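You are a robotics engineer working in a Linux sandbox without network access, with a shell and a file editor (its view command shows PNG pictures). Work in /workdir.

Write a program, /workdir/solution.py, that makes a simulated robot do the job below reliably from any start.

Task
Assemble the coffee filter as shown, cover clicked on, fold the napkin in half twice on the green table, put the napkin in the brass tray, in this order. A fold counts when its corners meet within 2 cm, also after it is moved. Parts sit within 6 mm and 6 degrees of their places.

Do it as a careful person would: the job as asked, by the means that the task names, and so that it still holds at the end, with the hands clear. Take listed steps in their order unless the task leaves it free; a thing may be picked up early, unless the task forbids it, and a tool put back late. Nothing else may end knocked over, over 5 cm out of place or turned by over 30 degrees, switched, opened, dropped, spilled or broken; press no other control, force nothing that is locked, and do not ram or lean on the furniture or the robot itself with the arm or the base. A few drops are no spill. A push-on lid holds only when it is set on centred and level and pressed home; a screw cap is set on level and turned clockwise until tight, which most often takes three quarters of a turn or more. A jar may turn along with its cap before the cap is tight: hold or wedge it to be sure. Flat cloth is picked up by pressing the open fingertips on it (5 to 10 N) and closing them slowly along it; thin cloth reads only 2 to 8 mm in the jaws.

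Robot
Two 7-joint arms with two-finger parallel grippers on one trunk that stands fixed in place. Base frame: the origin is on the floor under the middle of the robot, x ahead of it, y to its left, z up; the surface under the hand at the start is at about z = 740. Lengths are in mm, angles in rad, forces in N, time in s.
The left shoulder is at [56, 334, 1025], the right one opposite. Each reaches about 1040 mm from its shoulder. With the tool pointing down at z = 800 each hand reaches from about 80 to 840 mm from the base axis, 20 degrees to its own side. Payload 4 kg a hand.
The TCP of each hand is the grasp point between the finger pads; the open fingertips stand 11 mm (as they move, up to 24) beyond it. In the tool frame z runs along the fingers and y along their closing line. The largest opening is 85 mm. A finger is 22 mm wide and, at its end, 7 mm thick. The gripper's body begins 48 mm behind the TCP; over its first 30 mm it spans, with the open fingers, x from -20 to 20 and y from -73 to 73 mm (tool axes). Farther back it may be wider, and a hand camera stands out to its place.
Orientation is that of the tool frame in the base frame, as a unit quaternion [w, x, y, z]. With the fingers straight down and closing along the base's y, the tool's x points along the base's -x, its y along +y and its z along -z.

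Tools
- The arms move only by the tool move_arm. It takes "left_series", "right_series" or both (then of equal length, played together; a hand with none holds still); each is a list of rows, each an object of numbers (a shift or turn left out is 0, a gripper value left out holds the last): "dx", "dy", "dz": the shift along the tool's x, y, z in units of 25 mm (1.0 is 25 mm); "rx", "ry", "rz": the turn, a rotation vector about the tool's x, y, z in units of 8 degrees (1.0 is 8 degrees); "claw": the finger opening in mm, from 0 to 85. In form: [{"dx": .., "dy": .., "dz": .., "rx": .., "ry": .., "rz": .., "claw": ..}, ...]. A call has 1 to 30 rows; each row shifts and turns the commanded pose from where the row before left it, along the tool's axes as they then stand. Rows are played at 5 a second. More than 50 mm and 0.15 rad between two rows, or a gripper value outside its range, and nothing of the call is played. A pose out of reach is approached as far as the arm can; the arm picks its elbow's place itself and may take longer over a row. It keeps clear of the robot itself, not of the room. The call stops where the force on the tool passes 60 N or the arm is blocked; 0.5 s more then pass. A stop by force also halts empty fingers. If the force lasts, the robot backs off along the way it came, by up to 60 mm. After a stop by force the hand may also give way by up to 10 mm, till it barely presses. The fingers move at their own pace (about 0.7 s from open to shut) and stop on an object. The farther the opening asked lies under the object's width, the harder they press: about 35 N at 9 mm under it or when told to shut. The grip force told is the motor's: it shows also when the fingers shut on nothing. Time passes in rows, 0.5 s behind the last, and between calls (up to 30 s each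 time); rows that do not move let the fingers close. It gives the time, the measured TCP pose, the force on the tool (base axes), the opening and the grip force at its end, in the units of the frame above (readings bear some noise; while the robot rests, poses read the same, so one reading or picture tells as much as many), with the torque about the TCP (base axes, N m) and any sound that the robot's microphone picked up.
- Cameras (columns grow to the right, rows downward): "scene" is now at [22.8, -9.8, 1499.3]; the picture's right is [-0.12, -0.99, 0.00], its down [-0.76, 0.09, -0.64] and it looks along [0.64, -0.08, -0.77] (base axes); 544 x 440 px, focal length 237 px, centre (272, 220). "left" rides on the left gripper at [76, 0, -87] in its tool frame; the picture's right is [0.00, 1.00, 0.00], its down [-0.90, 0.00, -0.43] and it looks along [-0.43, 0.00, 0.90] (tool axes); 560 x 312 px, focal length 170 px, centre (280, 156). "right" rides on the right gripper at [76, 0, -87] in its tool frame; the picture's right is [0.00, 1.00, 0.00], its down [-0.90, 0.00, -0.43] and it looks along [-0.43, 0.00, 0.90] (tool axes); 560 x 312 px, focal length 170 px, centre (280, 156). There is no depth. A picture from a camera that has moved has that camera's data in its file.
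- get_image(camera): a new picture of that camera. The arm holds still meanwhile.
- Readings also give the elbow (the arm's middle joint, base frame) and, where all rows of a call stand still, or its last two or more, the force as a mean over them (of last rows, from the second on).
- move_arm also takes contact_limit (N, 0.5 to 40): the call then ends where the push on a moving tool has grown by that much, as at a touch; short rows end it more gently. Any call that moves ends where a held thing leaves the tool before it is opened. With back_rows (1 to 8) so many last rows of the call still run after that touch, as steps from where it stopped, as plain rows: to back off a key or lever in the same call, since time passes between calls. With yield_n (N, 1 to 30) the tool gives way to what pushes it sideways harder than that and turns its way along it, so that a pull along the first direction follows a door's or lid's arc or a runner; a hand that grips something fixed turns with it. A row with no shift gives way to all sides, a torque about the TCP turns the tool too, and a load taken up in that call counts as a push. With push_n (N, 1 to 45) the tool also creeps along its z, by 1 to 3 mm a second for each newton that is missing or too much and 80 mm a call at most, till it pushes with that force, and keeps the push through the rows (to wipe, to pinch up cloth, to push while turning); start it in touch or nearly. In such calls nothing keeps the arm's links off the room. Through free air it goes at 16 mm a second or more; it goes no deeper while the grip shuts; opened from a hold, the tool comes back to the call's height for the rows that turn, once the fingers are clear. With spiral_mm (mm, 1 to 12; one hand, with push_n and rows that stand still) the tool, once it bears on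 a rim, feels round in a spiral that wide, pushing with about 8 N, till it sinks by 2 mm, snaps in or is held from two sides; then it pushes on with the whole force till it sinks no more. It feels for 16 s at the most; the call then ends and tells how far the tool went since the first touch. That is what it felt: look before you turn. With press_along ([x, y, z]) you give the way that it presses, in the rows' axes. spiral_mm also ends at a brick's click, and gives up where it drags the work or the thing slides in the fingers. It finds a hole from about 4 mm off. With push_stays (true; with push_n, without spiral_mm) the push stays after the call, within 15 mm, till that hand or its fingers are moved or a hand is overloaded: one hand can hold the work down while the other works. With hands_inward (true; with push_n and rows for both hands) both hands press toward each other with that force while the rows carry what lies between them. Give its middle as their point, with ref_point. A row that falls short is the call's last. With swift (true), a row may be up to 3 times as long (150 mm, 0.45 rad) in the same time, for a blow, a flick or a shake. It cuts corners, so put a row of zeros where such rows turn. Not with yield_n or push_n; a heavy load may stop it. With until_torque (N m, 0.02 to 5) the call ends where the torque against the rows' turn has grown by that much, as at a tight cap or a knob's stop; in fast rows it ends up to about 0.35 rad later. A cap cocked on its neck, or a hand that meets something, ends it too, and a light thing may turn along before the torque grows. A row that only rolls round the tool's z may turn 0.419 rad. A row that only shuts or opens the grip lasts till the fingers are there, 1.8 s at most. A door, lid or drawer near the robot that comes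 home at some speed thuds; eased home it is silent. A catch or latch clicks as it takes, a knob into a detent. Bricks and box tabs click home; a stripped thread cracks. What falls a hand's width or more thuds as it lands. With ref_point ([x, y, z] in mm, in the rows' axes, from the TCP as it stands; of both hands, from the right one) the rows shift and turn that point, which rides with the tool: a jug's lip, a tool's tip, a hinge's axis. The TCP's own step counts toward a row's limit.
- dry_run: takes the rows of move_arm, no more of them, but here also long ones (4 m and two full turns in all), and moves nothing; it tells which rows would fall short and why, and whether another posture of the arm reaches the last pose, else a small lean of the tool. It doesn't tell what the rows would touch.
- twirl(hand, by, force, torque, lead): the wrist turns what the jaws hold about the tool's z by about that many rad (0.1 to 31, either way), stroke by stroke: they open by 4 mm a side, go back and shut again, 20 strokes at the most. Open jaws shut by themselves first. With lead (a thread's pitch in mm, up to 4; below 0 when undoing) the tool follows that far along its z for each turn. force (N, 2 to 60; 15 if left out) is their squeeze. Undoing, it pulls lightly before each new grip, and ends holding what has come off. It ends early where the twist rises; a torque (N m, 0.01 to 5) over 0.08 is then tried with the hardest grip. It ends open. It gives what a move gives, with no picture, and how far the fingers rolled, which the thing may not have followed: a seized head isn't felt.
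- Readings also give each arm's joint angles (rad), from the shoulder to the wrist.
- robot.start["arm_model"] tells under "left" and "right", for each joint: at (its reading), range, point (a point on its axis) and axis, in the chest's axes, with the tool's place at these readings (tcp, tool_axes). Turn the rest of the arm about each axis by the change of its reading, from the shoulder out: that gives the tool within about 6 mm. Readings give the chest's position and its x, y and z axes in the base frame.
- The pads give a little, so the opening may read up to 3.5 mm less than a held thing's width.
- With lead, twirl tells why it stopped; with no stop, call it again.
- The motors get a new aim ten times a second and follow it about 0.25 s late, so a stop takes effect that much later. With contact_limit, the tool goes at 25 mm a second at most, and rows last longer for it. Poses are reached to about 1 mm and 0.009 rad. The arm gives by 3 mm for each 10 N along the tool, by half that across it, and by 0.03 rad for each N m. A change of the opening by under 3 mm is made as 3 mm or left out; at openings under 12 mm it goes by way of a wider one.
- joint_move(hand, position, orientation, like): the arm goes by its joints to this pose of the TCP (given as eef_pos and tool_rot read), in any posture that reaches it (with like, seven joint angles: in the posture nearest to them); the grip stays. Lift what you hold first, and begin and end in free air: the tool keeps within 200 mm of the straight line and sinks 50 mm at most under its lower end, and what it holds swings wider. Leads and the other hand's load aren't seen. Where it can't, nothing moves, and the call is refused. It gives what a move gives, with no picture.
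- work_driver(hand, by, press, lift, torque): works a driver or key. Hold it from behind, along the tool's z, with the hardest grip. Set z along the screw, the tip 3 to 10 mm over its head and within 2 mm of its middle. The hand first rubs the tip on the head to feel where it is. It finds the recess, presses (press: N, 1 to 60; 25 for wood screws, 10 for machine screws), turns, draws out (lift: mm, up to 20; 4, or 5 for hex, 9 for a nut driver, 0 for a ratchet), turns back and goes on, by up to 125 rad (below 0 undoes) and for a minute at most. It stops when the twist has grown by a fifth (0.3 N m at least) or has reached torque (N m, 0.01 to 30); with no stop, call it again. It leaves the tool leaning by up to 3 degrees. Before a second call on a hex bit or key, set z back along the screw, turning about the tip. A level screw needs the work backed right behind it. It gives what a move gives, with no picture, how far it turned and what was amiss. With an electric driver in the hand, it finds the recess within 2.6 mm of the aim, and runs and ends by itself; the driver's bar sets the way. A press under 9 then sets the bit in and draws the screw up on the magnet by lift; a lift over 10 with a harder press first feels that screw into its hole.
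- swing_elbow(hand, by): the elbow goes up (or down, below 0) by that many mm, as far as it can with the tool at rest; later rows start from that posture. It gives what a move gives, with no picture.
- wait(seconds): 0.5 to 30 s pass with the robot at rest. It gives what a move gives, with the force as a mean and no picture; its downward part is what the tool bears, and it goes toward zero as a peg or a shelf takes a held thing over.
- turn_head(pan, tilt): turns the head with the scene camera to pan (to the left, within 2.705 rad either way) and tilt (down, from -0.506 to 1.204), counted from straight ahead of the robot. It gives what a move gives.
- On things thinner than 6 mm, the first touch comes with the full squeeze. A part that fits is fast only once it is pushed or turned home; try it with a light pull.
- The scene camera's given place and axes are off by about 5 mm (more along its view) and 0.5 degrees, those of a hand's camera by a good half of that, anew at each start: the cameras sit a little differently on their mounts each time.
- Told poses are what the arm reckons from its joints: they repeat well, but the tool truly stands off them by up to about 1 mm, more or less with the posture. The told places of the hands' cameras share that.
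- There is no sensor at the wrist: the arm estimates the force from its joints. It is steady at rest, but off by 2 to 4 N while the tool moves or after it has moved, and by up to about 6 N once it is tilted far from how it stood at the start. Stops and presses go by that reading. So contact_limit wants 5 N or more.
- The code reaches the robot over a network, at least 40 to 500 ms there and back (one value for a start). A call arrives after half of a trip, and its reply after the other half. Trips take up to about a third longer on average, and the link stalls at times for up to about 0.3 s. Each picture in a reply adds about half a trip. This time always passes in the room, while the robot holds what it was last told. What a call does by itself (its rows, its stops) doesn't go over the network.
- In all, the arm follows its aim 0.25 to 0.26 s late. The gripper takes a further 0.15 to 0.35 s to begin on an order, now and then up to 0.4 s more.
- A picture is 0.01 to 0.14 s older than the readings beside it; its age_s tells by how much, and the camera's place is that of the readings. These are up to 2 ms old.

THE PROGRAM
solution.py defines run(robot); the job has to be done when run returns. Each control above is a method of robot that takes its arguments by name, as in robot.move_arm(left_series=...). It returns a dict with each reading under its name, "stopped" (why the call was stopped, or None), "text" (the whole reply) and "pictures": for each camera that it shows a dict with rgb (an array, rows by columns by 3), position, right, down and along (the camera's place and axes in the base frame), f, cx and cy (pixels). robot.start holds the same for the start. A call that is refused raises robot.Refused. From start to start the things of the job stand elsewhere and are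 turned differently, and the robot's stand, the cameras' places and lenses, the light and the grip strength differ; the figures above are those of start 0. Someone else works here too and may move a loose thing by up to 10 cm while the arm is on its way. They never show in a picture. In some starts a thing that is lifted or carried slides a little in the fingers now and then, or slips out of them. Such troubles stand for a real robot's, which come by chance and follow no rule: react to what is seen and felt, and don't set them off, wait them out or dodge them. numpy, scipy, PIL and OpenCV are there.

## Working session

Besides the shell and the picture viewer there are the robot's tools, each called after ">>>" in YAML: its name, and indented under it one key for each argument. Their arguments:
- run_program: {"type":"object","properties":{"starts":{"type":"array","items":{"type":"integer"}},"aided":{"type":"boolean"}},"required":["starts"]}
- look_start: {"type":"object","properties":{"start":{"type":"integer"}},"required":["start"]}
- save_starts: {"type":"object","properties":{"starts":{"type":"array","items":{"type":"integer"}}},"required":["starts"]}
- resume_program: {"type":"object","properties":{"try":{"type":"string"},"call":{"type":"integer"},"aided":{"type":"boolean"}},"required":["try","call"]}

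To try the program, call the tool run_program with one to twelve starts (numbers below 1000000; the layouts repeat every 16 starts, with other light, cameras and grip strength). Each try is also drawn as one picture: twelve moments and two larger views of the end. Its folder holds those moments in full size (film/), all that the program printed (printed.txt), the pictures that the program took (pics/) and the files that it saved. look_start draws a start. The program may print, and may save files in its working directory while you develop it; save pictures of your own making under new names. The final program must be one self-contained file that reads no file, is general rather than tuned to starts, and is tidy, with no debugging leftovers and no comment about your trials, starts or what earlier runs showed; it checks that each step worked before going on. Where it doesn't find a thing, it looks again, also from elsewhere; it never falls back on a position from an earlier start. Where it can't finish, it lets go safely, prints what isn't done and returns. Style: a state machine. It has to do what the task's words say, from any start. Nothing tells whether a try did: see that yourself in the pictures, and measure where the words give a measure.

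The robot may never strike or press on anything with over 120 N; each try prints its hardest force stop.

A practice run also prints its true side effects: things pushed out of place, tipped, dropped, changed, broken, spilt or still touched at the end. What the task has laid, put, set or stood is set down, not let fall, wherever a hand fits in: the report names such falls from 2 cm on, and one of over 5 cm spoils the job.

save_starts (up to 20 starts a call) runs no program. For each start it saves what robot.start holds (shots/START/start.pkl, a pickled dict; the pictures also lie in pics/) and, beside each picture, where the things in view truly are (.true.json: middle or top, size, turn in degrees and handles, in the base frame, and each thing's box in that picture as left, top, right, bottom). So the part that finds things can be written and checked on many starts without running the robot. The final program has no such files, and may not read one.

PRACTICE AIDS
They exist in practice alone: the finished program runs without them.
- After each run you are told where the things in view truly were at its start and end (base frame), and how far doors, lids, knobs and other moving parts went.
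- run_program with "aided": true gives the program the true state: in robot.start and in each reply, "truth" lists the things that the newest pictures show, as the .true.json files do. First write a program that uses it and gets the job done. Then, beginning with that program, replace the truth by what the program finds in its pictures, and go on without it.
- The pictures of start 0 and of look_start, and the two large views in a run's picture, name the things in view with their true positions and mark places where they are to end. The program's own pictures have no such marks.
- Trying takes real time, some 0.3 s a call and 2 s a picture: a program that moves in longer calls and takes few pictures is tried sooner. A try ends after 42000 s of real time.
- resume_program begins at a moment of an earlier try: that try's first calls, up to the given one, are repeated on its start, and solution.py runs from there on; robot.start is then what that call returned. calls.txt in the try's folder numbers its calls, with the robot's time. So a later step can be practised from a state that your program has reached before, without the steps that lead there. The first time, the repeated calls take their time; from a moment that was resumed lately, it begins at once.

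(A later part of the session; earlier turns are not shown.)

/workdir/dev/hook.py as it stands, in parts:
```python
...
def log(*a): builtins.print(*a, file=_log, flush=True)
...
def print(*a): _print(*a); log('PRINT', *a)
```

>>> run_program:
  starts: [16,17,18,19,20,23,24,25,26,28,29,30]
  aided: true

```text
start 16: the program ran to its end; ended at 362 s after 191 calls; force stops 0; side effects: none; picture: runs/067_start16/film.png
truly, at the start (base frame, mm): drip saucer middle [560.0, 142.0, 746.0], turned -93.0 degrees; filter pot middle [783.0, 162.0, 770.0], turned 178.0 degrees; coffee chamber middle [506.0, 315.0, 773.0], turned 84.0 degrees; plunger middle [662.0, 160.0, 756.0], turned -167.0 degrees; filter cover middle [599.0, 378.0, 752.0], turned -34.0 degrees; napkin middle [642.0, -95.0, 740.0], its own corners [[468.0, 85.0, 741.0], [465.0, -259.0, 741.0], [807.0, -268.0, 741.0], [810.0, 75.0, 741.0]], 100% lying open; green table top [713.0, -100.0, 740.0], turned -90.0 degrees; tray top [635.0, -484.0, 744.0], turned -67.0 degrees; brass tray middle [635.0, -484.0, 751.0], turned -67.0 degrees; leaflet middle [941.0, 151.0, 873.0], turned -88.0 degrees
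truly, at the end (base frame, mm): drip saucer middle [560.0, 142.0, 746.0], turned -93.0 degrees; filter pot middle [562.0, 144.0, 773.0], turned 179.0 degrees; coffee chamber middle [562.0, 145.0, 828.0], turned 85.0 degrees; filter cover middle [562.0, 145.0, 865.0], turned -33.0 degrees; napkin middle [628.0, -483.0, 748.0], its own corners [[525.0, -452.0, 752.0], [514.0, -440.0, 745.0], [519.0, -444.0, 746.0], [532.0, -449.0, 749.0]], 28% lying open; green table top [713.0, -100.0, 740.0], turned -90.0 degrees; tray top [635.0, -484.0, 744.0], turned -67.0 degrees; brass tray middle [635.0, -484.0, 751.0], turned -67.0 degrees
fetch_part: it slipped from the fingers
take_stock: the saucer was not found

start 17: the program ran to its end; ended at 322 s after 176 calls; force stops 0; side effects: none; picture: runs/067_start17/film.png
truly, at the start (base frame, mm): drip saucer middle [499.0, 452.0, 746.0], turned -81.0 degrees; filter pot middle [516.0, 212.0, 770.0], turned 29.0 degrees; coffee chamber middle [422.0, 184.0, 773.0], turned 107.0 degrees; plunger middle [626.0, 241.0, 756.0], turned 11.0 degrees; filter cover middle [482.0, 338.0, 752.0], turned -74.0 degrees; napkin middle [467.0, -62.0, 740.0], its own corners [[297.0, 121.0, 741.0], [287.0, -222.0, 741.0], [628.0, -239.0, 741.0], [638.0, 104.0, 741.0]], 100% lying open; green table top [613.0, -50.0, 740.0], turned -90.0 degrees; tray top [539.0, -443.0, 744.0], turned -86.0 degrees; leaflet middle [793.0, 295.0, 873.0], turned -96.0 degrees; coffee beaker middle [780.0, -300.0, 775.0], turned 90.0 degrees; brass tray middle [539.0, -443.0, 751.0], turned -86.0 degrees
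truly, at the end (base frame, mm): drip saucer middle [499.0, 452.0, 746.0], turned -81.0 degrees; filter pot middle [503.0, 453.0, 773.0], turned 29.0 degrees; coffee chamber middle [503.0, 453.0, 828.0], turned 107.0 degrees; filter cover middle [503.0, 453.0, 865.0], turned -74.0 degrees; napkin middle [548.0, -456.0, 747.0], its own corners [[476.0, -543.0, 747.0], [473.0, -546.0, 745.0], [468.0, -543.0, 745.0], [476.0, -535.0, 746.0]], 28% lying open; green table top [613.0, -50.0, 740.0], turned -90.0 degrees; tray top [539.0, -443.0, 744.0], turned -86.0 degrees; brass tray middle [539.0, -443.0, 751.0], turned -86.0 degrees; cooling bowl middle [770.0, -420.0, 759.0], turned 90.0 degrees
fetch_part: the pot is not in the fingers

start 18: the program ran to its end; ended at 277 s after 163 calls; force stops 1, the hardest at 60 N; side effects: cf napkin is still touched; picture: runs/067_start18/film.png
truly, at the start (base frame, mm): drip saucer middle [510.0, 274.0, 746.0], turned -9.0 degrees; filter pot middle [613.0, 517.0, 770.0], turned 45.0 degrees; coffee chamber middle [335.0, 543.0, 773.0], turned -177.0 degrees; plunger middle [393.0, 302.0, 756.0], turned -38.0 degrees; filter cover middle [289.0, 309.0, 752.0], turned 14.0 degrees; napkin middle [460.0, 23.0, 740.0], its own corners [[280.0, 197.0, 741.0], [289.0, -147.0, 741.0], [631.0, -145.0, 741.0], [622.0, 198.0, 741.0]], 100% lying open; green table top [562.0, 50.0, 740.0], turned -90.0 degrees; tray top [393.0, -332.0, 744.0], turned -97.0 degrees; leaflet middle [785.0, 298.0, 873.0], turned -91.0 degrees
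truly, at the end (base frame, mm): drip saucer middle [509.0, 277.0, 746.0], turned -8.0 degrees; filter pot middle [508.0, 278.0, 773.0], turned 9.0 degrees; coffee chamber middle [508.0, 279.0, 828.0], turned -170.0 degrees; filter cover middle [508.0, 279.0, 865.0], turned 14.0 degrees; napkin middle [372.0, 92.0, 743.0], its own corners [[178.0, 117.0, 737.0], [470.0, -65.0, 742.0], [475.0, -66.0, 741.0], [187.0, 121.0, 736.0]], 52% lying open; green table top [562.0, 50.0, 740.0], turned -90.0 degrees; tray top [393.0, -332.0, 744.0], turned -97.0 degrees
fetch_part: the chamber is not in the fingers
stack_part: the arm was stopped
grip_strip: the arm was stopped

start 19: the program ran to its end; ended at 274 s after 166 calls; force stops 0; side effects: none; picture: runs/067_start19/film.png
truly, at the start (base frame, mm): drip saucer middle [575.0, 332.0, 746.0], turned 73.0 degrees; filter pot middle [495.0, 528.0, 770.0], turned -80.0 degrees; coffee chamber middle [699.0, 471.0, 773.0], turned -148.0 degrees; plunger middle [458.0, 310.0, 756.0], turned 103.0 degrees; filter cover middle [742.0, 297.0, 752.0], turned -177.0 degrees; napkin middle [619.0, 37.0, 740.0], its own corners [[452.0, 223.0, 741.0], [437.0, -120.0, 741.0], [778.0, -141.0, 741.0], [793.0, 202.0, 741.0]], 100% lying open; green table top [762.0, 50.0, 740.0], turned -90.0 degrees; tray top [597.0, -323.0, 744.0], turned -61.0 degrees; brass tray middle [597.0, -323.0, 751.0], turned -61.0 degrees
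truly, at the end (base frame, mm): drip saucer middle [575.0, 332.0, 746.0], turned 73.0 degrees; filter pot middle [577.0, 333.0, 773.0], turned -81.0 degrees; coffee chamber middle [576.0, 333.0, 828.0], turned -148.0 degrees; filter cover middle [576.0, 333.0, 865.0], turned -177.0 degrees; napkin middle [588.0, -341.0, 748.0], its own corners [[478.0, -309.0, 747.0], [476.0, -312.0, 745.0], [478.0, -305.0, 745.0], [486.0, -306.0, 746.0]], 28% lying open; green table top [762.0, 50.0, 740.0], turned -90.0 degrees; tray top [597.0, -323.0, 744.0], turned -61.0 degrees; brass tray middle [597.0, -323.0, 751.0], turned -61.0 degrees

start 20: the program ran to its end; ended at 294 s after 164 calls; force stops 0; side effects: none; picture: runs/067_start20/film.png
truly, at the start (base frame, mm): drip saucer middle [728.0, 240.0, 746.0], turned 15.0 degrees; filter pot middle [697.0, 349.0, 770.0], turned 158.0 degrees; coffee chamber middle [605.0, 407.0, 773.0], turned -55.0 degrees; plunger middle [426.0, 239.0, 756.0], turned 177.0 degrees; filter cover middle [528.0, 292.0, 752.0], turned -119.0 degrees; napkin middle [609.0, -10.0, 740.0], its own corners [[456.0, 188.0, 741.0], [415.0, -153.0, 741.0], [754.0, -200.0, 741.0], [794.0, 141.0, 741.0]], 100% lying open; green table top [712.0, 0.0, 740.0], turned -90.0 degrees; tray top [607.0, -335.0, 744.0], turned -88.0 degrees
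truly, at the end (base frame, mm): drip saucer middle [728.0, 240.0, 746.0], turned 15.0 degrees; filter pot middle [728.0, 238.0, 773.0], turned 129.0 degrees; coffee chamber middle [727.0, 238.0, 828.0], turned -55.0 degrees; filter cover middle [727.0, 238.0, 865.0], turned -120.0 degrees; napkin middle [590.0, -333.0, 752.0], its own corners [[515.0, -254.0, 747.0], [521.0, -243.0, 745.0], [521.0, -245.0, 746.0], [523.0, -251.0, 747.0]], 24% lying open; green table top [712.0, 0.0, 740.0], turned -90.0 degrees; tray top [607.0, -335.0, 744.0], turned -88.0 degrees; brass tray middle [607.0, -335.0, 751.0], turned -88.0 degrees

start 23: the program ran to its end; ended at 241 s after 145 calls; force stops 0; side effects: cf napkin is still touched; picture: runs/067_start23/film.png
truly, at the start (base frame, mm): drip saucer middle [467.0, 344.0, 746.0], turned -108.0 degrees; filter pot middle [318.0, 387.0, 770.0], turned 122.0 degrees; coffee chamber middle [621.0, 333.0, 773.0], turned -146.0 degrees; plunger middle [429.0, 522.0, 756.0], turned 36.0 degrees; filter cover middle [625.0, 448.0, 752.0], turned 146.0 degrees; napkin middle [457.0, 80.0, 740.0], its own corners [[304.0, 277.0, 741.0], [264.0, -64.0, 741.0], [602.0, -110.0, 741.0], [642.0, 231.0, 741.0]], 100% lying open; green table top [612.0, 100.0, 740.0], turned -90.0 degrees; tray top [561.0, -249.0, 744.0], turned -92.0 degrees
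truly, at the end (base frame, mm): drip saucer middle [467.0, 344.0, 746.0], turned -108.0 degrees; filter pot middle [468.0, 342.0, 773.0], turned 122.0 degrees; coffee chamber middle [468.0, 342.0, 828.0], turned -147.0 degrees; filter cover middle [468.0, 342.0, 865.0], turned 146.0 degrees; napkin middle [392.0, 147.0, 744.0], its own corners [[299.0, 83.0, 745.0], [291.0, 92.0, 741.0], [289.0, 93.0, 741.0], [299.0, 92.0, 743.0]], 28% lying open; green table top [612.0, 100.0, 740.0], turned -90.0 degrees; tray top [561.0, -249.0, 744.0], turned -92.0 degrees; brass tray middle [561.0, -249.0, 751.0], turned -92.0 degrees
draw_pack: the pack was not felt

start 24: the program ran to its end; ended at 239 s after 156 calls; force stops 0; side effects: cf napkin is still touched; picture: runs/067_start24/film.png
truly, at the start (base frame, mm): drip saucer middle [408.0, 538.0, 746.0], turned 16.0 degrees; filter pot middle [551.0, 476.0, 770.0], turned -14.0 degrees; coffee chamber middle [522.0, 564.0, 773.0], turned -9.0 degrees; plunger middle [649.0, 348.0, 756.0], turned 141.0 degrees; filter cover middle [500.0, 387.0, 752.0], turned -179.0 degrees; napkin middle [522.0, 90.0, 740.0], its own corners [[325.0, 243.0, 741.0], [370.0, -97.0, 741.0], [710.0, -58.0, 741.0], [664.0, 282.0, 741.0]], 100% lying open; green table top [662.0, 100.0, 740.0], turned -90.0 degrees; tray top [510.0, -293.0, 744.0], turned -114.0 degrees; leaflet middle [847.0, 449.0, 873.0], turned -94.0 degrees; brass tray middle [510.0, -293.0, 751.0], turned -114.0 degrees
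truly, at the end (base frame, mm): drip saucer middle [408.0, 538.0, 746.0], turned 16.0 degrees; filter pot middle [410.0, 538.0, 773.0], turned -14.0 degrees; coffee chamber middle [409.0, 538.0, 828.0], turned -11.0 degrees; filter cover middle [409.0, 538.0, 865.0], turned -175.0 degrees; napkin middle [453.0, 204.0, 744.0], its own corners [[360.0, 141.0, 744.0], [356.0, 142.0, 741.0], [351.0, 143.0, 741.0], [364.0, 143.0, 743.0]], 28% lying open; green table top [662.0, 100.0, 740.0], turned -90.0 degrees; tray top [510.0, -293.0, 744.0], turned -114.0 degrees
fetch_part: it slipped from the fingers
draw_pack: the pack was not felt

start 25: the program ran to its end; ended at 340 s after 177 calls; force stops 0; side effects: none; picture: runs/067_start25/film.png
truly, at the start (base frame, mm): drip saucer middle [650.0, 302.0, 746.0], turned 10.0 degrees; filter pot middle [634.0, 467.0, 770.0], turned 102.0 degrees; coffee chamber middle [385.0, 354.0, 773.0], turned 152.0 degrees; plunger middle [542.0, 271.0, 756.0], turned -29.0 degrees; filter cover middle [418.0, 506.0, 752.0], turned -131.0 degrees; napkin middle [555.0, 23.0, 740.0], its own corners [[371.0, 192.0, 741.0], [389.0, -150.0, 741.0], [730.0, -139.0, 741.0], [712.0, 203.0, 741.0]], 100% lying open; green table top [662.0, 50.0, 740.0], turned -90.0 degrees; tray top [460.0, -294.0, 744.0], turned -91.0 degrees; leaflet middle [832.0, 348.0, 873.0], turned -89.0 degrees; brass tray middle [460.0, -294.0, 751.0], turned -91.0 degrees
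truly, at the end (base frame, mm): drip saucer middle [650.0, 302.0, 746.0], turned 10.0 degrees; filter pot middle [653.0, 303.0, 773.0], turned 102.0 degrees; coffee chamber middle [652.0, 303.0, 828.0], turned 152.0 degrees; filter cover middle [652.0, 303.0, 865.0], turned -130.0 degrees; napkin middle [464.0, -309.0, 747.0], its own corners [[386.0, -391.0, 746.0], [379.0, -387.0, 745.0], [376.0, -383.0, 745.0], [385.0, -383.0, 746.0]], 27% lying open; green table top [662.0, 50.0, 740.0], turned -90.0 degrees; tray top [460.0, -294.0, 744.0], turned -91.0 degrees; brass tray middle [460.0, -294.0, 751.0], turned -91.0 degrees
fetch_part: the pot is not in the fingers

start 26: the program ran to its end; ended at 275 s after 166 calls; force stops 0; side effects: none; picture: runs/067_start26/film.png
truly, at the start (base frame, mm): drip saucer middle [602.0, 379.0, 746.0], turned 86.0 degrees; filter pot middle [432.0, 490.0, 770.0], turned -51.0 degrees; coffee chamber middle [543.0, 503.0, 773.0], turned -120.0 degrees; plunger middle [452.0, 400.0, 756.0], turned -156.0 degrees; filter cover middle [714.0, 449.0, 752.0], turned -106.0 degrees; napkin middle [552.0, 73.0, 740.0], its own corners [[391.0, 265.0, 741.0], [365.0, -78.0, 741.0], [705.0, -110.0, 741.0], [731.0, 232.0, 741.0]], 100% lying open; green table top [712.0, 100.0, 740.0], turned -90.0 degrees; tray top [611.0, -293.0, 744.0], turned -112.0 degrees
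truly, at the end (base frame, mm): drip saucer middle [602.0, 379.0, 746.0], turned 86.0 degrees; filter pot middle [604.0, 379.0, 773.0], turned -54.0 degrees; coffee chamber middle [604.0, 379.0, 828.0], turned -120.0 degrees; filter cover middle [604.0, 379.0, 865.0], turned -106.0 degrees; napkin middle [614.0, -303.0, 748.0], its own corners [[514.0, -351.0, 748.0], [503.0, -342.0, 745.0], [502.0, -345.0, 746.0], [515.0, -344.0, 747.0]], 27% lying open; green table top [712.0, 100.0, 740.0], turned -90.0 degrees; tray top [611.0, -293.0, 744.0], turned -112.0 degrees; brass tray middle [611.0, -293.0, 751.0], turned -112.0 degrees

start 28: the program ran to its end; ended at 291 s after 167 calls; force stops 0; side effects: none; picture: runs/067_start28/film.png
truly, at the start (base frame, mm): drip saucer middle [544.0, 401.0, 746.0], turned 121.0 degrees; filter pot middle [539.0, 513.0, 770.0], turned 11.0 degrees; coffee chamber middle [558.0, 288.0, 773.0], turned -69.0 degrees; plunger middle [416.0, 409.0, 756.0], turned 38.0 degrees; filter cover middle [317.0, 372.0, 752.0], turned -67.0 degrees; napkin middle [442.0, 28.0, 740.0], its own corners [[278.0, 216.0, 741.0], [257.0, -126.0, 741.0], [598.0, -154.0, 741.0], [618.0, 189.0, 741.0]], 100% lying open; green table top [562.0, 50.0, 740.0], turned -90.0 degrees; tray top [434.0, -328.0, 744.0], turned -89.0 degrees; brass tray middle [434.0, -328.0, 751.0], turned -89.0 degrees
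truly, at the end (base frame, mm): drip saucer middle [544.0, 401.0, 746.0], turned 121.0 degrees; filter pot middle [546.0, 402.0, 773.0], turned 11.0 degrees; coffee chamber middle [546.0, 402.0, 828.0], turned -69.0 degrees; filter cover middle [546.0, 402.0, 865.0], turned -67.0 degrees; napkin middle [439.0, -338.0, 747.0], its own corners [[366.0, -426.0, 747.0], [364.0, -424.0, 745.0], [355.0, -421.0, 745.0], [364.0, -418.0, 746.0]], 27% lying open; green table top [562.0, 50.0, 740.0], turned -90.0 degrees; tray top [434.0, -328.0, 744.0], turned -89.0 degrees; brass tray middle [434.0, -328.0, 751.0], turned -89.0 degrees; cooling bowl middle [720.0, -320.0, 759.0], turned 90.0 degrees

start 29: the program ran to its end; ended at 199 s after 192 calls; force stops 0; side effects: none; picture: runs/067_start29/film.png
truly, at the start (base frame, mm): drip saucer middle [486.0, 215.0, 746.0], turned 154.0 degrees; filter pot middle [757.0, 227.0, 770.0], turned -60.0 degrees; coffee chamber middle [591.0, 443.0, 773.0], turned 85.0 degrees; plunger middle [632.0, 279.0, 756.0], turned -2.0 degrees; filter cover middle [461.0, 332.0, 752.0], turned 127.0 degrees; napkin middle [643.0, -52.0, 740.0], its own corners [[472.0, 131.0, 741.0], [464.0, -212.0, 741.0], [805.0, -227.0, 741.0], [814.0, 116.0, 741.0]], 100% lying open; green table top [712.0, -50.0, 740.0], turned -90.0 degrees; tray top [605.0, -447.0, 744.0], turned -120.0 degrees
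truly, at the end (base frame, mm): drip saucer middle [486.0, 215.0, 746.0], turned 154.0 degrees; filter pot middle [757.0, 227.0, 770.0], turned -60.0 degrees; coffee chamber middle [591.0, 443.0, 773.0], turned 85.0 degrees; plunger middle [632.0, 279.0, 756.0], turned -2.0 degrees; filter cover middle [461.0, 332.0, 752.0], turned 127.0 degrees; napkin middle [643.0, -52.0, 740.0], its own corners [[472.0, 131.0, 741.0], [464.0, -212.0, 741.0], [805.0, -227.0, 741.0], [814.0, 116.0, 741.0]], 100% lying open; green table top [712.0, -50.0, 740.0], turned -90.0 degrees; tray top [605.0, -447.0, 744.0], turned -120.0 degrees; brass tray middle [605.0, -447.0, 751.0], turned -120.0 degrees
survey: the table's edge was not found
survey: the napkin was not found
survey: the napkin was not found
survey: the napkin was not found
survey: the napkin was not found
survey: the napkin was not found
survey: the napkin was not found
survey: the napkin was not found
survey: the napkin was not found
survey: the napkin was not found
survey: the napkin was not found
survey: the napkin was not found
survey: the napkin was not found
survey: the napkin was not found
survey: the napkin was not found
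survey: the napkin was not found
survey: the napkin was not found
survey: the napkin was not found
survey: the napkin was not found
survey: the napkin was not found
survey: the napkin was not found
not done

start 30: the program ran to its end; ended at 223 s after 144 calls; force stops 0; side effects: cf napkin is still touched; picture: runs/067_start30/film.png
truly, at the start (base frame, mm): drip saucer middle [498.0, 566.0, 746.0], turned -20.0 degrees; filter pot middle [649.0, 536.0, 770.0], turned -34.0 degrees; coffee chamber middle [653.0, 400.0, 773.0], turned -68.0 degrees; plunger middle [473.0, 330.0, 756.0], turned -6.0 degrees; filter cover middle [564.0, 337.0, 752.0], turned 101.0 degrees; napkin middle [554.0, 88.0, 740.0], its own corners [[378.0, 266.0, 741.0], [379.0, -78.0, 741.0], [721.0, -84.0, 741.0], [720.0, 260.0, 741.0]], 100% lying open; green table top [712.0, 100.0, 740.0], turned -90.0 degrees; tray top [654.0, -289.0, 744.0], turned -104.0 degrees
truly, at the end (base frame, mm): drip saucer middle [499.0, 566.0, 746.0], turned -20.0 degrees; filter pot middle [499.0, 570.0, 773.0], turned -34.0 degrees; coffee chamber middle [499.0, 570.0, 828.0], turned -71.0 degrees; filter cover middle [499.0, 570.0, 865.0], turned 101.0 degrees; napkin middle [478.0, 219.0, 744.0], its own corners [[379.0, 161.0, 743.0], [386.0, 153.0, 741.0], [381.0, 156.0, 741.0], [385.0, 166.0, 742.0]], 27% lying open; green table top [712.0, 100.0, 740.0], turned -90.0 degrees; tray top [654.0, -289.0, 744.0], turned -104.0 degrees
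draw_pack: the pack was not felt
```

```bash
cd /workdir && python dev/sum.py 067
```

```text
16 -33 32 20 A -4,-8 B -4,-2 z -3 grip x -18,-17 w 1.9 hang 4,2,2 at 7,46,-324 wipe 3,0 g -3,10 fold 9,2 4,0 2,0 12,6 s12 grip x -15,-21,-22,-12 w 3.2 END -88,78 s20
17 -33 32 20 A -5,-7 B -6,-3 z -3 grip x -15,-14 w 1.5 hang 10,9,3 at -5,44,-326 wipe 4,-2 g -15,8 fold 8,4 6,2 2,3 11,10 s11 grip x -14,-15,-19,-11 w 2.7 END -72,-93 s11
18 -33 32 20 A -5,-8 B -5,-2 z -3 !grip_strip: the arm was stopped
19 -33 32 20 A -7,-3 B -7,0 z -6 grip x -16,-13 w 2.1 hang 16,-1,5 at 18,31,-328 wipe 6,-1 g -7,-16 fold 3,5 7,2 2,3 5,11 s9 grip x -22,-17,-23,-19 w 2.7 END -95,70 s11
20 -37 25 20 A -5,-4 B -5,-1 z -4 grip x -7,-8 w 1.7 hang 22,5,0 at -7,22,-326 wipe 2,3 g -6,-24 fold 6,-4 0,3 -2,0 4,3 s9 grip x -20,-24,-26,-22 w 3.1 END -84,89 s12
23 -37 25 20 A -3,-9 B -4,-3 z -5 grip x -12,-11 w 2.0 hang 6,1,2 at 3,33,-323 wipe 2,-2 g -1,2 fold 14,-2 3,5 1,5 11,6 s15 !draw_pack: the pack was not felt
24 -33 32 0 A -7,-4 B -7,-2 z -5 grip x -20,-15 w 2.0 hang 12,0,4 at 5,64,-321 wipe 5,-1 g 3,16 fold 11,2 7,2 2,3 14,6 s13 !draw_pack: the pack was not felt
25 -33 32 20 A -6,-7 B -4,-4 z -1 grip x -11,-10 w 1.7 hang 19,6,1 at -6,30,-327 wipe 2,0 g -8,-6 fold 9,-3 3,2 0,1 8,6 s10 grip x -16,-19,-21,-15 w 2.8 END -76,-93 s12
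26 -37 25 0 A -7,-3 B -6,-3 z -5 grip x -12,-12 w 1.7 hang 20,10,-1 at -7,55,-320 wipe 1,8 g 3,7 fold 14,1 -1,9 0,1 12,6 s17 grip x -13,-24,-24,-13 w 2.6 END -75,-87 s14
28 -33 32 0 A -4,-7 B -5,-2 z -4 grip x -20,-16 w 2.1 hang 8,1,2 at 23,80,-317 wipe 10,6 g -4,36 fold 10,-1 11,6 2,1 9,6 s10 grip x -12,-11,-20,-13 w 3.1 END -73,-93 s12
29 -37 25 20 !survey: the table's edge was not f !survey: the napkin was not found !survey: the napkin was not found
30 -33 32 20 A -7,-4 B -6,-3 z -5 grip x -18,-14 w 2.1 hang 12,2,4 at -2,25,-326 wipe 6,-2 g -10,-3 fold 0,10 8,4 2,4 5,16 s13 !draw_pack: the pack was not felt
```

```bash
cd /workdir && for s in 23 24 30; do echo == $s; tail -12 runs/067_start$s/log.txt | cut -c1-220; done; echo == 18; grep -n -B8 -A4 "arm was stopped" runs/067_start18/log.txt | cut -c1-230
```

```text
== 23
#136 move_arm 229.2 double_strip:1356 g:1508  l [363.3, 219.1, 775.8] F[0.7, 0.4, -0.5] w20.0 g0.2
#137 move_arm 230.3 double_strip:1357 g:1508  l [363.2, 219.5, 815.5] F[-0.2, -0.1, -2.6] w20.0 g0.0
#138 move_arm 231.2 go:718 park:733  l [363.3, 218.6, 845.3] F[-1.0, 1.0, -1.6] w20.0 g0.0
#139 move_arm 234.7 go:719 park:733  l [441.8, 560.3, 1009.5] F[-0.8, -0.2, -1.1] w85.2 g0.0
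#140 move_arm 235.6 go:718 draw_pack:1365  r [319.9, 58.0, 810.0] F[-0.5, 0.5, -0.6] w16.0 g0.1
#141 move_arm 237.0 go:719 draw_pack:1365  r [285.9, 66.5, 837.7] F[-0.9, -1.3, -0.3] w30.0 g0.1
#142 PIC right corner_near:1228 draw_pack:1366
NAP draw_pack:1366 in seen frame 14 -2 4 | 3 5 1 | 1 5 1 | 11 6 2 seen 27 82 ang -12 vs guess -3 -2 spread 15
#143 PIC scene draw_pack:1367 g:1508
#144 move_arm 239.6 draw_pack:1369 g:1508  r [346.0, 122.6, 782.2] F[-0.7, 0.0, 0.5] w29.6 g0.0
#145 move_arm 241.3 draw_pack:1370 g:1508 {'contact_limit': 6} r [347.0, 122.6, 766.9] F[-0.5, -0.6, 5.7] w30.8 g0.0
PRINT draw_pack: the pack was not felt
== 24
#147 move_arm 227.0 double_strip:1356 g:1508  l [423.0, 281.4, 775.7] F[1.7, -1.2, -0.6] w20.4 g0.0
#148 move_arm 228.1 double_strip:1357 g:1508  l [422.2, 281.5, 815.6] F[1.3, -1.5, -0.4] w20.4 g0.1
#149 move_arm 228.9 go:718 park:733  l [423.1, 281.7, 844.9] F[1.4, -0.1, -1.1] w20.4 g0.0
#150 move_arm 232.3 go:719 park:733  l [440.0, 560.5, 1009.5] F[2.0, -1.4, -0.9] w85.3 g0.1
#151 move_arm 233.2 go:718 draw_pack:1365  r [380.4, 108.6, 810.1] F[-4.3, 1.6, 0.4] w16.0 g0.1
#152 move_arm 234.6 go:719 draw_pack:1365  r [350.4, 119.5, 838.6] F[-0.9, 1.0, -0.7] w29.9 g0.0
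#153 PIC right corner_near:1228 draw_pack:1366
NAP draw_pack:1366 in seen frame 11 2 4 | 7 2 1 | 2 3 1 | 14 6 3 seen 40 138 ang -11 vs guess -5 1 spread 13
#154 PIC scene draw_pack:1367 g:1508
#155 move_arm 237.0 draw_pack:1369 g:1508  r [411.0, 170.3, 782.4] F[-2.5, 0.2, -0.6] w29.9 g0.1
#156 move_arm 238.6 draw_pack:1370 g:1508 {'contact_limit': 6} r [412.2, 170.4, 768.2] F[-3.6, 1.2, 3.5] w30.9 g0.1
PRINT draw_pack: the pack was not felt
== 30
#135 move_arm 211.8 double_strip:1356 g:1508  l [442.7, 299.3, 775.9] F[1.3, 0.2, -0.1] w19.9 g0.2
#136 move_arm 213.0 double_strip:1357 g:1508  l [442.7, 299.7, 816.2] F[1.0, 0.7, -1.4] w19.9 g0.1
#137 move_arm 213.8 go:718 park:733  l [442.9, 299.4, 845.0] F[-0.7, 0.8, -0.5] w19.9 g0.0
#138 move_arm 217.2 go:719 park:733  l [438.5, 559.2, 1010.0] F[-0.1, 0.5, -0.8] w85.0 g0.1
#139 move_arm 218.0 go:718 draw_pack:1365  r [403.2, 123.8, 810.7] F[-0.3, -0.9, -2.2] w16.1 g0.0
#140 move_arm 219.3 go:719 draw_pack:1365  r [372.1, 134.8, 838.7] F[-0.7, 0.6, -2.3] w30.1 g0.0
#141 PIC right corner_near:1228 draw_pack:1366
NAP draw_pack:1366 in seen frame 0 10 3 | 8 4 1 | 2 4 1 | 5 16 2 seen 18 147 ang -12 vs guess 1 -3 spread 13
#142 PIC scene draw_pack:1367 g:1508
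#143 move_arm 221.5 draw_pack:1369 g:1508  r [443.2, 175.6, 783.5] F[1.9, -3.0, -1.0] w30.1 g0.0
#144 move_arm 223.1 draw_pack:1370 g:1508 {'contact_limit': 6} r [444.4, 175.6, 767.9] F[0.6, -2.5, 2.1] w30.8 g0.1
PRINT draw_pack: the pack was not felt
== 18
96-#60 move_arm 100.2 stack_part:979 run:1419  l [509.2, 276.4, 875.8] F[-0.8, 0.8, -0.2] w53.6 g37.0
97-#61 move_arm 101.0 settle:245 stack_part:980  l [509.1, 275.8, 870.2] F[0.7, -0.4, 0.1] w53.6 g36.8
98-#62 move_arm 104.0 stack_part:982 run:1419 {'contact_limit': 7} l [509.8, 276.0, 855.0] F[-0.6, 0.7, 2.0] w53.6 g37.6
99-    | stopped in row 11 (left hand): the force on the tool changed by as much as was asked; the commanded pose now lies on the row's line, as far along as the tool got
100-over seat 5.900067863511026
101-#63 move_arm 109.1 stack_part:986 run:1419 {'push_n': 9, 'spiral_mm': 4, 'press_along': [0.0, 0.0, 1.0]} l [506.7, 278.7, 847.2] F[0.0, -1.8, 2.4] w53.6 g37.7
102-    | the left tool went since the first touch: [-3.1, 2.7, -7.5]
103-    | stopped in row 3 (left hand): it sank and bears again, or is held from two sides; the commanded pose is now the measured one
104:PRINT stack_part: the arm was stopped
105-#64 move_arm 110.0 rise:727 set_down:875  l [506.5, 278.9, 874.9] F[-0.5, -0.7, -1.3] w53.6 g37.5
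106-#65 move_arm 112.0 go:719 set_down:876  l [294.8, 456.6, 864.7] F[1.6, 0.0, -0.9] w53.6 g37.1
107-#66 move_arm 112.9 go:721 set_down:876  l [294.7, 456.3, 836.6] F[0.4, 0.3, -0.1] w53.6 g37.1
108-#67 move_arm 116.2 set_down:877 take_stock:884 {'contact_limit': 6} l [295.3, 455.4, 792.2] F[-0.5, -1.0, 2.2] w53.6 g36.9
--
245-#159 move_arm 273.4 go:719 turn_strip:1305  r [198.6, 91.2, 844.9] F[-0.5, -0.9, -0.1] w60.0 g0.0
246-#160 move_arm 274.3 go:721 turn_strip:1305  r [199.0, 91.3, 831.8] F[-0.2, -1.4, 0.4] w60.0 g0.1
247-#161 PIC right corner_near:1228 turn_strip:1306
248-NAP turn_strip:1306 in seen frame -3 -8 -3 | 341 12 2 | 346 14 1 | 2 0 -4 seen -28 122 ang -35 vs guess -2 3 spread 348
249-#162 move_arm 276.2 grip_faces:1315 grip_strip:1333  r [198.8, 92.3, 753.6] F[0.0, -5.6, 12.1] w62.0 g1.6
250-#163 move_arm 277.3 grip_faces:1316 grip_strip:1333  r [198.7, 101.8, 754.0] F[-0.3, -1.0, 1.1] w60.0 g0.2
251-    | stops so far: 1, the hardest at 60 N
252-    | stopped in row 2 (right hand): the force on the tool passed its limit at 60 N (the readings are from after the stop); the commanded pose is now the measured one
253:PRINT grip_strip: the arm was stopped
```

```bash
cd /workdir && head -40 runs/067_start29/log.txt | cut -c1-230; ls runs/067_start29 | head -20
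```

```text
VARIANT -37 25 20
#1 move_arm 6.6 survey:741 run:1419  l [443.8, 528.2, 1015.1] F[0.7, 0.3, -0.9] w85.2 g0.0 r [431.3, -421.5, 1018.3] F[1.0, -0.4, 1.3] w85.2 g0.0
#2 move_arm 8.3 survey:741 run:1419  l [440.4, 559.5, 1011.1] F[0.9, 0.5, -1.0] w85.2 g0.1 r [429.6, -470.3, 1009.5] F[1.2, -1.0, 0.9] w85.2 g0.0
#3 joint_move 15.1 take_posture:204 survey:743 {'hand': 'left', 'position': [440.4, 559.5, 1011.1], 'orientation': [0.002, 0.706, 0.708, 0.0], 'like': [-0.15, 0.38, 0.55, 1.55, -0.2, 1.26, -0.8]}
#4 turn_head 16.4 look_around:697 survey:744 {'pan': 0.0, 'tilt': 1.05}
#5 PIC scene look_around:698 survey:744
#6 move_arm 20.2 survey:745 run:1419  r [621.8, -113.2, 940.2] F[1.3, -0.7, 0.0] w85.2 g0.0
#7 PIC right survey:746 run:1419
#8 move_arm 26.8 survey:748 run:1419  l [607.1, -27.5, 941.6] F[-0.3, 0.2, -0.2] w85.2 g0.0 r [431.9, -469.6, 1009.6] F[1.3, -0.8, 0.3] w85.2 g0.1
#9 PIC left survey:749 run:1419
#10 move_arm 32.8 survey:748 run:1419  l [607.4, -27.3, 941.8] F[0.5, 0.4, 0.8] w85.2 g0.2
#11 PIC left survey:749 run:1419
calib {'left': [0.0, -54.3, 287.7, 0.0, -0.0, -0.0], 'right': [-15.8, -129.9, 248.9, -0.0, 0.0, 0.0], 'scene': [28.1, -143.0, 924.0, 0.1, -0.0, -0.0]}
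edge None 359.5
PRINT survey: the table's edge was not found
#12 move_arm 38.9 survey:741 run:1419  l [440.8, 559.7, 1008.4] F[0.1, 1.2, -1.3] w85.2 g0.0 r [431.7, -470.1, 1009.5] F[2.0, -0.6, 1.2] w85.2 g0.1
#13 turn_head 40.0 look_around:697 survey:744 {'pan': 0.0, 'tilt': 1.05}
#14 PIC scene look_around:698 survey:744
#15 turn_head 41.7 look_around:697 survey:744 {'pan': 0.0, 'tilt': 0.85}
#16 PIC scene look_around:698 survey:744
#17 turn_head 43.4 look_around:697 survey:744 {'pan': 0.3, 'tilt': 0.95}
#18 PIC scene look_around:698 survey:744
#19 turn_head 45.3 look_around:697 survey:744 {'pan': -0.3, 'tilt': 0.95}
#20 PIC scene look_around:698 survey:744
PRINT survey: the napkin was not found
#21 move_arm 47.3 survey:741 run:1419  l [441.1, 559.7, 1009.4] F[0.6, 1.2, -0.8] w85.2 g0.2 r [431.7, -470.1, 1009.5] F[2.2, -0.4, 1.3] w85.2 g0.1
#22 turn_head 48.7 look_around:697 survey:744 {'pan': 0.0, 'tilt': 1.05}
#23 PIC scene look_around:698 survey:744
#24 turn_head 50.3 look_around:697 survey:744 {'pan': 0.0, 'tilt': 0.85}
#25 PIC scene look_around:698 survey:744
#26 turn_head 52.1 look_around:697 survey:744 {'pan': 0.3, 'tilt': 0.95}
#27 PIC scene look_around:698 survey:744
#28 turn_head 54.0 look_around:697 survey:744 {'pan': -0.3, 'tilt': 0.95}
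#29 PIC scene look_around:698 survey:744
PRINT survey: the napkin was not found
#30 move_arm 55.2 survey:741 run:1419  l [441.1, 559.7, 1009.4] F[0.7, 1.3, -0.7] w85.2 g0.1 r [431.7, -470.0, 1009.5] F[2.1, -0.6, 1.4] w85.2 g0.0
#31 turn_head 56.6 look_around:697 survey:744 {'pan': 0.0, 'tilt': 1.05}
#32 PIC scene look_around:698 survey:744
#33 turn_head 58.3 look_around:697 survey:744 {'pan': 0.0, 'tilt': 0.85}
#34 PIC scene look_around:698 survey:744
calls.txt
film
film.png
log.txt
p005.pkl
p005.png
p007.pkl
p007.png
p009.pkl
p009.png
p011.pkl
p011.png
p014.pkl
p014.png
p016.pkl
p016.png
p018.pkl
p018.png
p020.pkl
p020.png
```

```bash
cd /workdir && grep -H -E "^(edge|calib)" runs/067_*/log.txt | sed 's/runs.067_//; s/.log.txt//' | cut -c1-200; grep -h "^edge" runs/06[1-6]_*/log.txt | awk '{printf "%.1f ", $2-$3}'; echo; grep -h -A1 "grip_faces.*grip_strip" runs/067_start28/log.txt | head -8 | cut -c1-200
```

```text
start16:calib {'left': [-2.2, -0.8, 4.3, -0.1, 0.3, -0.2], 'right': [2.3, 2.1, 0.7, 0.2, 0.0, 0.2], 'scene': [-4.2, -1.2, 11.0, 0.1, -0.5, 0.2]}
start16:edge 363.11665112844497 360.5
start17:calib {'left': [-0.5, -3.3, 4.0, 0.1, 0.1, -0.2], 'right': [-0.7, 1.5, 1.6, -0.1, -0.0, 0.0], 'scene': [-0.3, -6.1, -0.6, 0.0, 0.1, 0.3]}
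start17:edge 261.953389239985 260.5
start18:calib {'left': [-2.0, -2.4, -1.8, 0.0, -0.2, -0.0], 'right': [-2.6, -0.7, 6.9, -0.1, -0.1, -0.0], 'scene': [-0.2, 3.6, -1.1, 0.1, 0.0, -0.2]}
start18:edge 212.97851226720994 209.5
start19:calib {'left': [-1.6, -1.0, 1.7, 0.2, -0.1, 0.0], 'right': [1.0, 3.6, 1.7, -0.2, 0.3, 0.3], 'scene': [4.5, 1.1, 1.4, -0.5, 0.0, -0.0]}
start19:edge 407.5068833433939 409.5
start20:calib {'left': [-0.4, -2.5, -1.7, 0.2, 0.1, 0.1], 'right': [-2.8, 0.1, 3.2, -0.1, -0.2, -0.2], 'scene': [2.4, 1.3, 1.3, 0.2, 0.2, 0.2]}
start20:edge 358.93362636580815 359.5
start23:calib {'left': [-0.6, -1.2, 5.8, 0.1, 0.0, -0.0], 'right': [2.6, -1.7, 0.3, 0.1, -0.2, 0.0], 'scene': [1.0, 0.1, 0.9, 0.4, -0.1, -0.1]}
start23:edge 260.545342908718 259.5
start24:calib {'left': [0.7, 0.2, 1.9, 0.2, -0.2, -0.2], 'right': [-0.1, 2.3, -3.3, -0.1, 0.1, 0.2], 'scene': [0.5, 2.5, 6.8, 0.2, 0.2, -0.3]}
start24:edge 308.5554171601221 309.5
start25:calib {'left': [1.7, -1.3, 0.5, 0.2, 0.3, 0.0], 'right': [0.4, -0.6, -0.8, 0.1, -0.2, -0.1], 'scene': [-4.7, 0.8, 2.3, -0.4, -0.2, -0.0]}
start25:edge 311.79782912973366 309.5
start26:calib {'left': [2.4, -4.9, -5.5, 0.1, 0.4, 0.3], 'right': [0.4, -0.8, 3.8, 0.4, 0.0, -0.3], 'scene': [-4.8, -2.4, 1.0, -0.0, 0.2, -0.2]}
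start26:edge 360.70409991982115 359.5
start28:calib {'left': [-1.5, 2.8, 0.5, 0.1, -0.0, 0.0], 'right': [0.6, 0.4, 7.0, 0.1, 0.1, 0.1], 'scene': [-2.0, -4.6, 1.9, -0.2, -0.4, -0.0]}
start28:edge 210.36645793850096 209.5
start29:calib {'left': [0.0, -54.3, 287.7, 0.0, -0.0, -0.0], 'right': [-15.8, -129.9, 248.9, -0.0, 0.0, 0.0], 'scene': [28.1, -143.0, 924.0, 0.1, -0.0, -0.0]}
start29:edge None 359.5
start30:calib {'left': [0.6, -1.0, -3.0, -0.1, 0.2, 0.1], 'right': [1.2, 0.5, 4.0, -0.1, 0.2, -0.1], 'scene': [-0.9, -2.6, 1.8, 0.1, 0.0, 0.5]}
start30:edge 359.3162169528688 359.5
1.6 1.3 2.1 1.8 4.0 1.2 -0.1 1.8 0.6 -0.1 2.0 0.4 0.1 0.9 1.7 1.8 2.4 1.5 3.4 -0.4 3.4 1.1 0.7 2.3 1.6 1.0 
#120 move_arm 204.2 grip_faces:1315 grip_strip:1333  r [196.2, 92.8, 747.7] F[1.1, 1.0, 2.1] w60.1 g0.1
#121 move_arm 205.6 grip_faces:1316 grip_strip:1333  r [195.7, 147.5, 748.1] F[1.5, 1.2, 2.3] w60.1 g0.2
#122 move_arm 207.6 grip_faces:1317 grip_strip:1333  r [195.8, 144.8, 779.1] F[0.8, 2.5, 0.7] w60.1 g0.0
#123 move_arm 210.2 grip_faces:1320 grip_strip:1333  r [195.3, 121.0, 763.7] F[-0.6, 3.5, 4.9] w2.1 g26.9
NAP grip_faces:1321 w [2.1, 2.1] -20 118 27 | 253 -61 2 | 260 -62 1 | -16 124 20 spread 333
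#124 PIC right grip_faces:1322 grip_strip:1333
plan pack 6.807785086403129
```

```bash
cd /workdir && cat dev/ld.py dev/mock.py; ls runs/067_start18/film | head -20
```

```text
import glob, pickle, sys, time, numpy as np, cv2
np.set_printoptions(precision=1, suppress=True, linewidth=200)
exec(''.join(open(f).read() for f in sorted(glob.glob('/workdir/src/*.py'))))
def hand_of(d):
    c = d['cam']
    if c == 'scene': return None
    w, x, y, z = d['last'][c + '_tool_rot']; return Pose(np.array(d['last'][c + '_eef_pos'], float), Rotation.from_quat([x, y, z, w]).as_matrix(), d['last'][c + '_grip_width'])
def mounts(run):
    import re
    l = [l for l in open(glob.glob(f'/workdir/runs/{run}/log.txt')[0]) if l.startswith('calib')]
    return {k: np.array(v) for k, v in eval(l[0][l[0].index('{'):]).items()} if l else {}
def load(f):
    d = pickle.load(open(f, 'rb')); v = View(d['cam'], d['pic'], d.get('mount', np.zeros(6)), hand_of(d)); v.truth = d['truth']; v.who = d.get('who'); v.last = d['last']; v.name = f.split('runs/')[-1][:-4]; return v
def views(run):
    vs = [load(f) for f in sorted(glob.glob(f'/workdir/runs/{run}/p[0-9]*.pkl'))]; m = mounts(run)
    for v in vs:
        if v.camera in m: v.remount(m[v.camera])
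    return vs
NAME = dict(saucer='drip saucer', pot='filter pot', chamber='coffee chamber', plunger='plunger', cover='filter cover')
def runs(pat): return [r.split('/')[-1] for r in sorted(glob.glob('/workdir/runs/' + pat))]
def sheet(ims, cols, out='/tmp/s.png', names=None):
    ims = [np.ascontiguousarray(np.clip(i if i.ndim == 3 else np.dstack([i] * 3), 0, 255).astype('u1')[..., ::-1]) for i in ims]
    h, w = max(i.shape[0] for i in ims), max(i.shape[1] for i in ims); ims = [np.pad(i, ((0, h - i.shape[0]), (0, w - i.shape[1]), (0, 0))) for i in ims]
    for i, n in zip(ims, names or []): cv2.putText(i, str(n), (2, 12), 0, .42, (0, 255, 255))
    while len(ims) % cols: ims.append(ims[0] * 0)
    cv2.imwrite(out, np.vstack([np.hstack(ims[i:i + cols]) for i in range(0, len(ims), cols)]))
"""python dev/mock.py RUN : smoke test of solution.py with a kinematic robot that replays RUN's nearest pictures"""
import glob, os, pickle, sys, numpy as np
from scipy.spatial.transform import Rotation as Rot
run = sys.argv[1]; recs = [pickle.load(open(f, 'rb')) for r in sys.argv[1:] for f in sorted(glob.glob(f'/workdir/runs/{r}/*.pkl'))]
recs = [d for d in recs if 'pic' in d]
os.makedirs('/tmp/mock', exist_ok=True); os.chdir('/tmp/mock')
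class Robot:
    class Refused(Exception): pass
    def __init__(s):
        s.start = pickle.load(open(f'/workdir/shots/{int(run.split("start")[1]) % 16}/start.pkl', 'rb')); s.st = dict(s.start); s.st['stopped'] = None; s.st['text'] = ''; s.n = 0
    def turn_head(s, **k): return dict(s.st)
    def joint_move(s, hand, like, **k): s.st[hand + '_joint angles'] = like; return dict(s.st)
    def wait(s, **k): return dict(s.st)
    def dry_run(s, **k): return dict(s.st, text='every row is in reach')
    def get_image(s, camera):
        c = [d for d in recs if d.get('cam', 'scene' if d['pic']['rgb'].shape[0] == 440 else 'x') == camera]
        if camera != 'scene':
            f = lambda d: np.linalg.norm(np.array(d['last'][camera + '_eef_pos']) - s.st[camera + '_eef_pos']) + 100 * (1 - abs(np.dot(d['last'][camera + '_tool_rot'], s.st[camera + '_tool_rot'])))
            c = [min(c, key=f)]
        return dict(s.st, pictures={camera: c[0]['pic']}, truth=list(c[0]['truth'].values()))
    def move_arm(s, **k):
        s.n += 1; assert s.n < 900
        for h in ('left', 'right'):
            rows = k.get(h + '_series')
            if not rows: continue
            assert len(rows) <= 30
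            p = np.array(s.st[h + '_eef_pos'], float); w, x, y, z = s.st[h + '_tool_rot']; R = Rot.from_quat([x, y, z, w])
            for r in rows:
                t = np.array([r['dx'], r['dy'], r['dz']]) * 25; a = np.radians(8) * np.array([r['rx'], r['ry'], r['rz']]); assert np.linalg.norm(t) <= 50 and np.linalg.norm(a) <= .15, r
                p = p + R.apply(t); R = R * Rot.from_rotvec(a)
                if 'claw' in r:
                    assert 0 <= r['claw'] <= 85; w0 = s.st[h + '_grip_width']; s.st[h + '_grip_width'] = r['claw'] or {78: 54, 36: 12, 40: 16}.get(round(w0), 2)
            x, y, z, w = R.as_quat(); s.st[h + '_eef_pos'] = np.round(p, 2).tolist(); s.st[h + '_tool_rot'] = [w, x, y, z]
        return dict(s.st, text='heard: snap' if 'push_n' in k else '', stopped='touch' if k.get('contact_limit', 10) < 10 else None)
g = {}; exec(compile(open('/workdir/solution.py').read(), 'solution.py', 'exec'), g); g['FilterStates'].seated = lambda *a: True
if not os.environ.get('REAL'):
    g['fit_corner'] = lambda o, c, *a, **k: c; g['pinch_point'] = lambda o, m, w: m + 150 * w
g['run'](Robot())
00_0s.png
01_19s.png
02_38s.png
03_58s.png
04_81s.png
05_100s.png
06_133s.png
07_159s.png
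08_188s.png
09_223s.png
10_244s.png
11_277s.png
```

```bash
cd /workdir && cat > /tmp/a.py <<'E'
import glob,re
for f in sorted(glob.glob('runs/06[2-7]_*/log.txt')):
    L=open(f).read().split('\n')
    e=[l for l in L if l.startswith('edge')]
    if not e or 'None' in e[0]: continue
    te=float(e[0].split()[2]); out=[]
    G=[l for l in L if 'move_arm' in l and 'grip_faces' in l]
    for k in range(0,len(G),4):
        for l in G[k:k+2]:
            m=re.search(r' r \[([^\]]*)\] F\[([^\]]*)\] w([\d.]+)',l); p=eval(m[1]); F=eval(m[2])
            out.append('%.1f z%.0f F%.0f,%.0f'%(p[0]-te,p[2]-740,F[0],F[2]))
    if out: print(f[5:16], 'err %.1f'%(float(e[0].split()[1])-te), ' | '.join(out))
E
python /tmp/a.py
```

```text
062_start12 err 2.0 -15.7 z14 F-1,1 | -15.2 z14 F-2,1
062_start3/ err 0.4 -16.0 z12 F-1,-1 | -15.8 z13 F-1,-1
062_start9/ err 0.1 -17.0 z13 F0,-1 | -16.8 z15 F1,-1
063_start1/ err 0.9 -13.8 z8 F-1,-1 | -13.5 z10 F-0,0 | -14.3 z8 F2,2 | -15.2 z8 F3,0
063_start12 err 1.7 -13.4 z10 F-3,1 | -12.8 z10 F-4,2 | -14.8 z9 F-0,-0 | -15.2 z10 F-3,1
066_start17 err 1.5 -18.2 z6 F-1,-0 | -18.3 z7 F-1,-0
066_start20 err -0.4 -14.6 z11 F0,-1 | -15.1 z12 F0,-1 | -15.7 z9 F0,-2 | -16.5 z10 F-0,-2
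066_start21 err 3.4 -14.4 z8 F1,-2 | -15.0 z9 F2,-2 | -13.7 z10 F-2,1 | -13.4 z10 F-3,-1
066_start22 err 1.1 -17.0 z8 F1,-1 | -18.0 z9 F1,-3 | -13.6 z9 F-0,-0 | -14.3 z9 F0,-1
066_start23 err 0.7 -16.9 z9 F-1,-1 | -16.7 z8 F-2,-1
066_start25 err 2.3 -13.2 z11 F-4,4 | -13.1 z11 F-3,2
066_start27 err 1.6 -16.3 z9 F-2,-4 | -16.0 z10 F-1,-3 | -14.4 z9 F-1,-2 | -14.0 z9 F-2,-2
066_start28 err 1.0 -17.8 z10 F1,1 | -18.7 z10 F1,1
067_start16 err 2.6 -13.8 z7 F-2,1 | -13.7 z8 F-2,-1 | -14.0 z9 F-2,2 | -13.7 z10 F-3,-1
067_start17 err 1.5 -14.8 z10 F1,-0 | -15.7 z11 F-1,-2 | -14.2 z9 F-3,0 | -13.9 z10 F-3,-1
067_start18 err 3.5 -10.7 z14 F0,12 | -10.8 z14 F-0,1
067_start19 err -2.0 -18.7 z10 F0,2 | -18.3 z11 F-2,0 | -17.8 z9 F3,2 | -18.1 z10 F1,4
067_start20 err -0.6 -14.3 z9 F0,-1 | -13.9 z10 F1,-3 | -16.5 z9 F-0,-1 | -16.3 z10 F1,-3
067_start23 err 1.0 -13.1 z10 F-2,-1 | -13.0 z10 F-1,-0
067_start24 err -0.9 -15.1 z7 F-3,2 | -14.7 z7 F-0,-0
067_start25 err 2.3 -13.0 z10 F-2,3 | -12.4 z10 F-4,1 | -13.7 z10 F2,2 | -14.3 z10 F-1,1
067_start26 err 1.2 -13.7 z8 F-3,-3 | -14.7 z9 F-3,-4 | -14.3 z8 F-3,-2 | -15.3 z9 F-2,-4
067_start28 err 0.9 -13.3 z8 F1,2 | -13.8 z8 F2,2 | -14.4 z9 F0,2 | -13.5 z10 F1,2
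067_start30 err -0.2 -14.3 z11 F0,-2 | -15.2 z11 F1,-2
```

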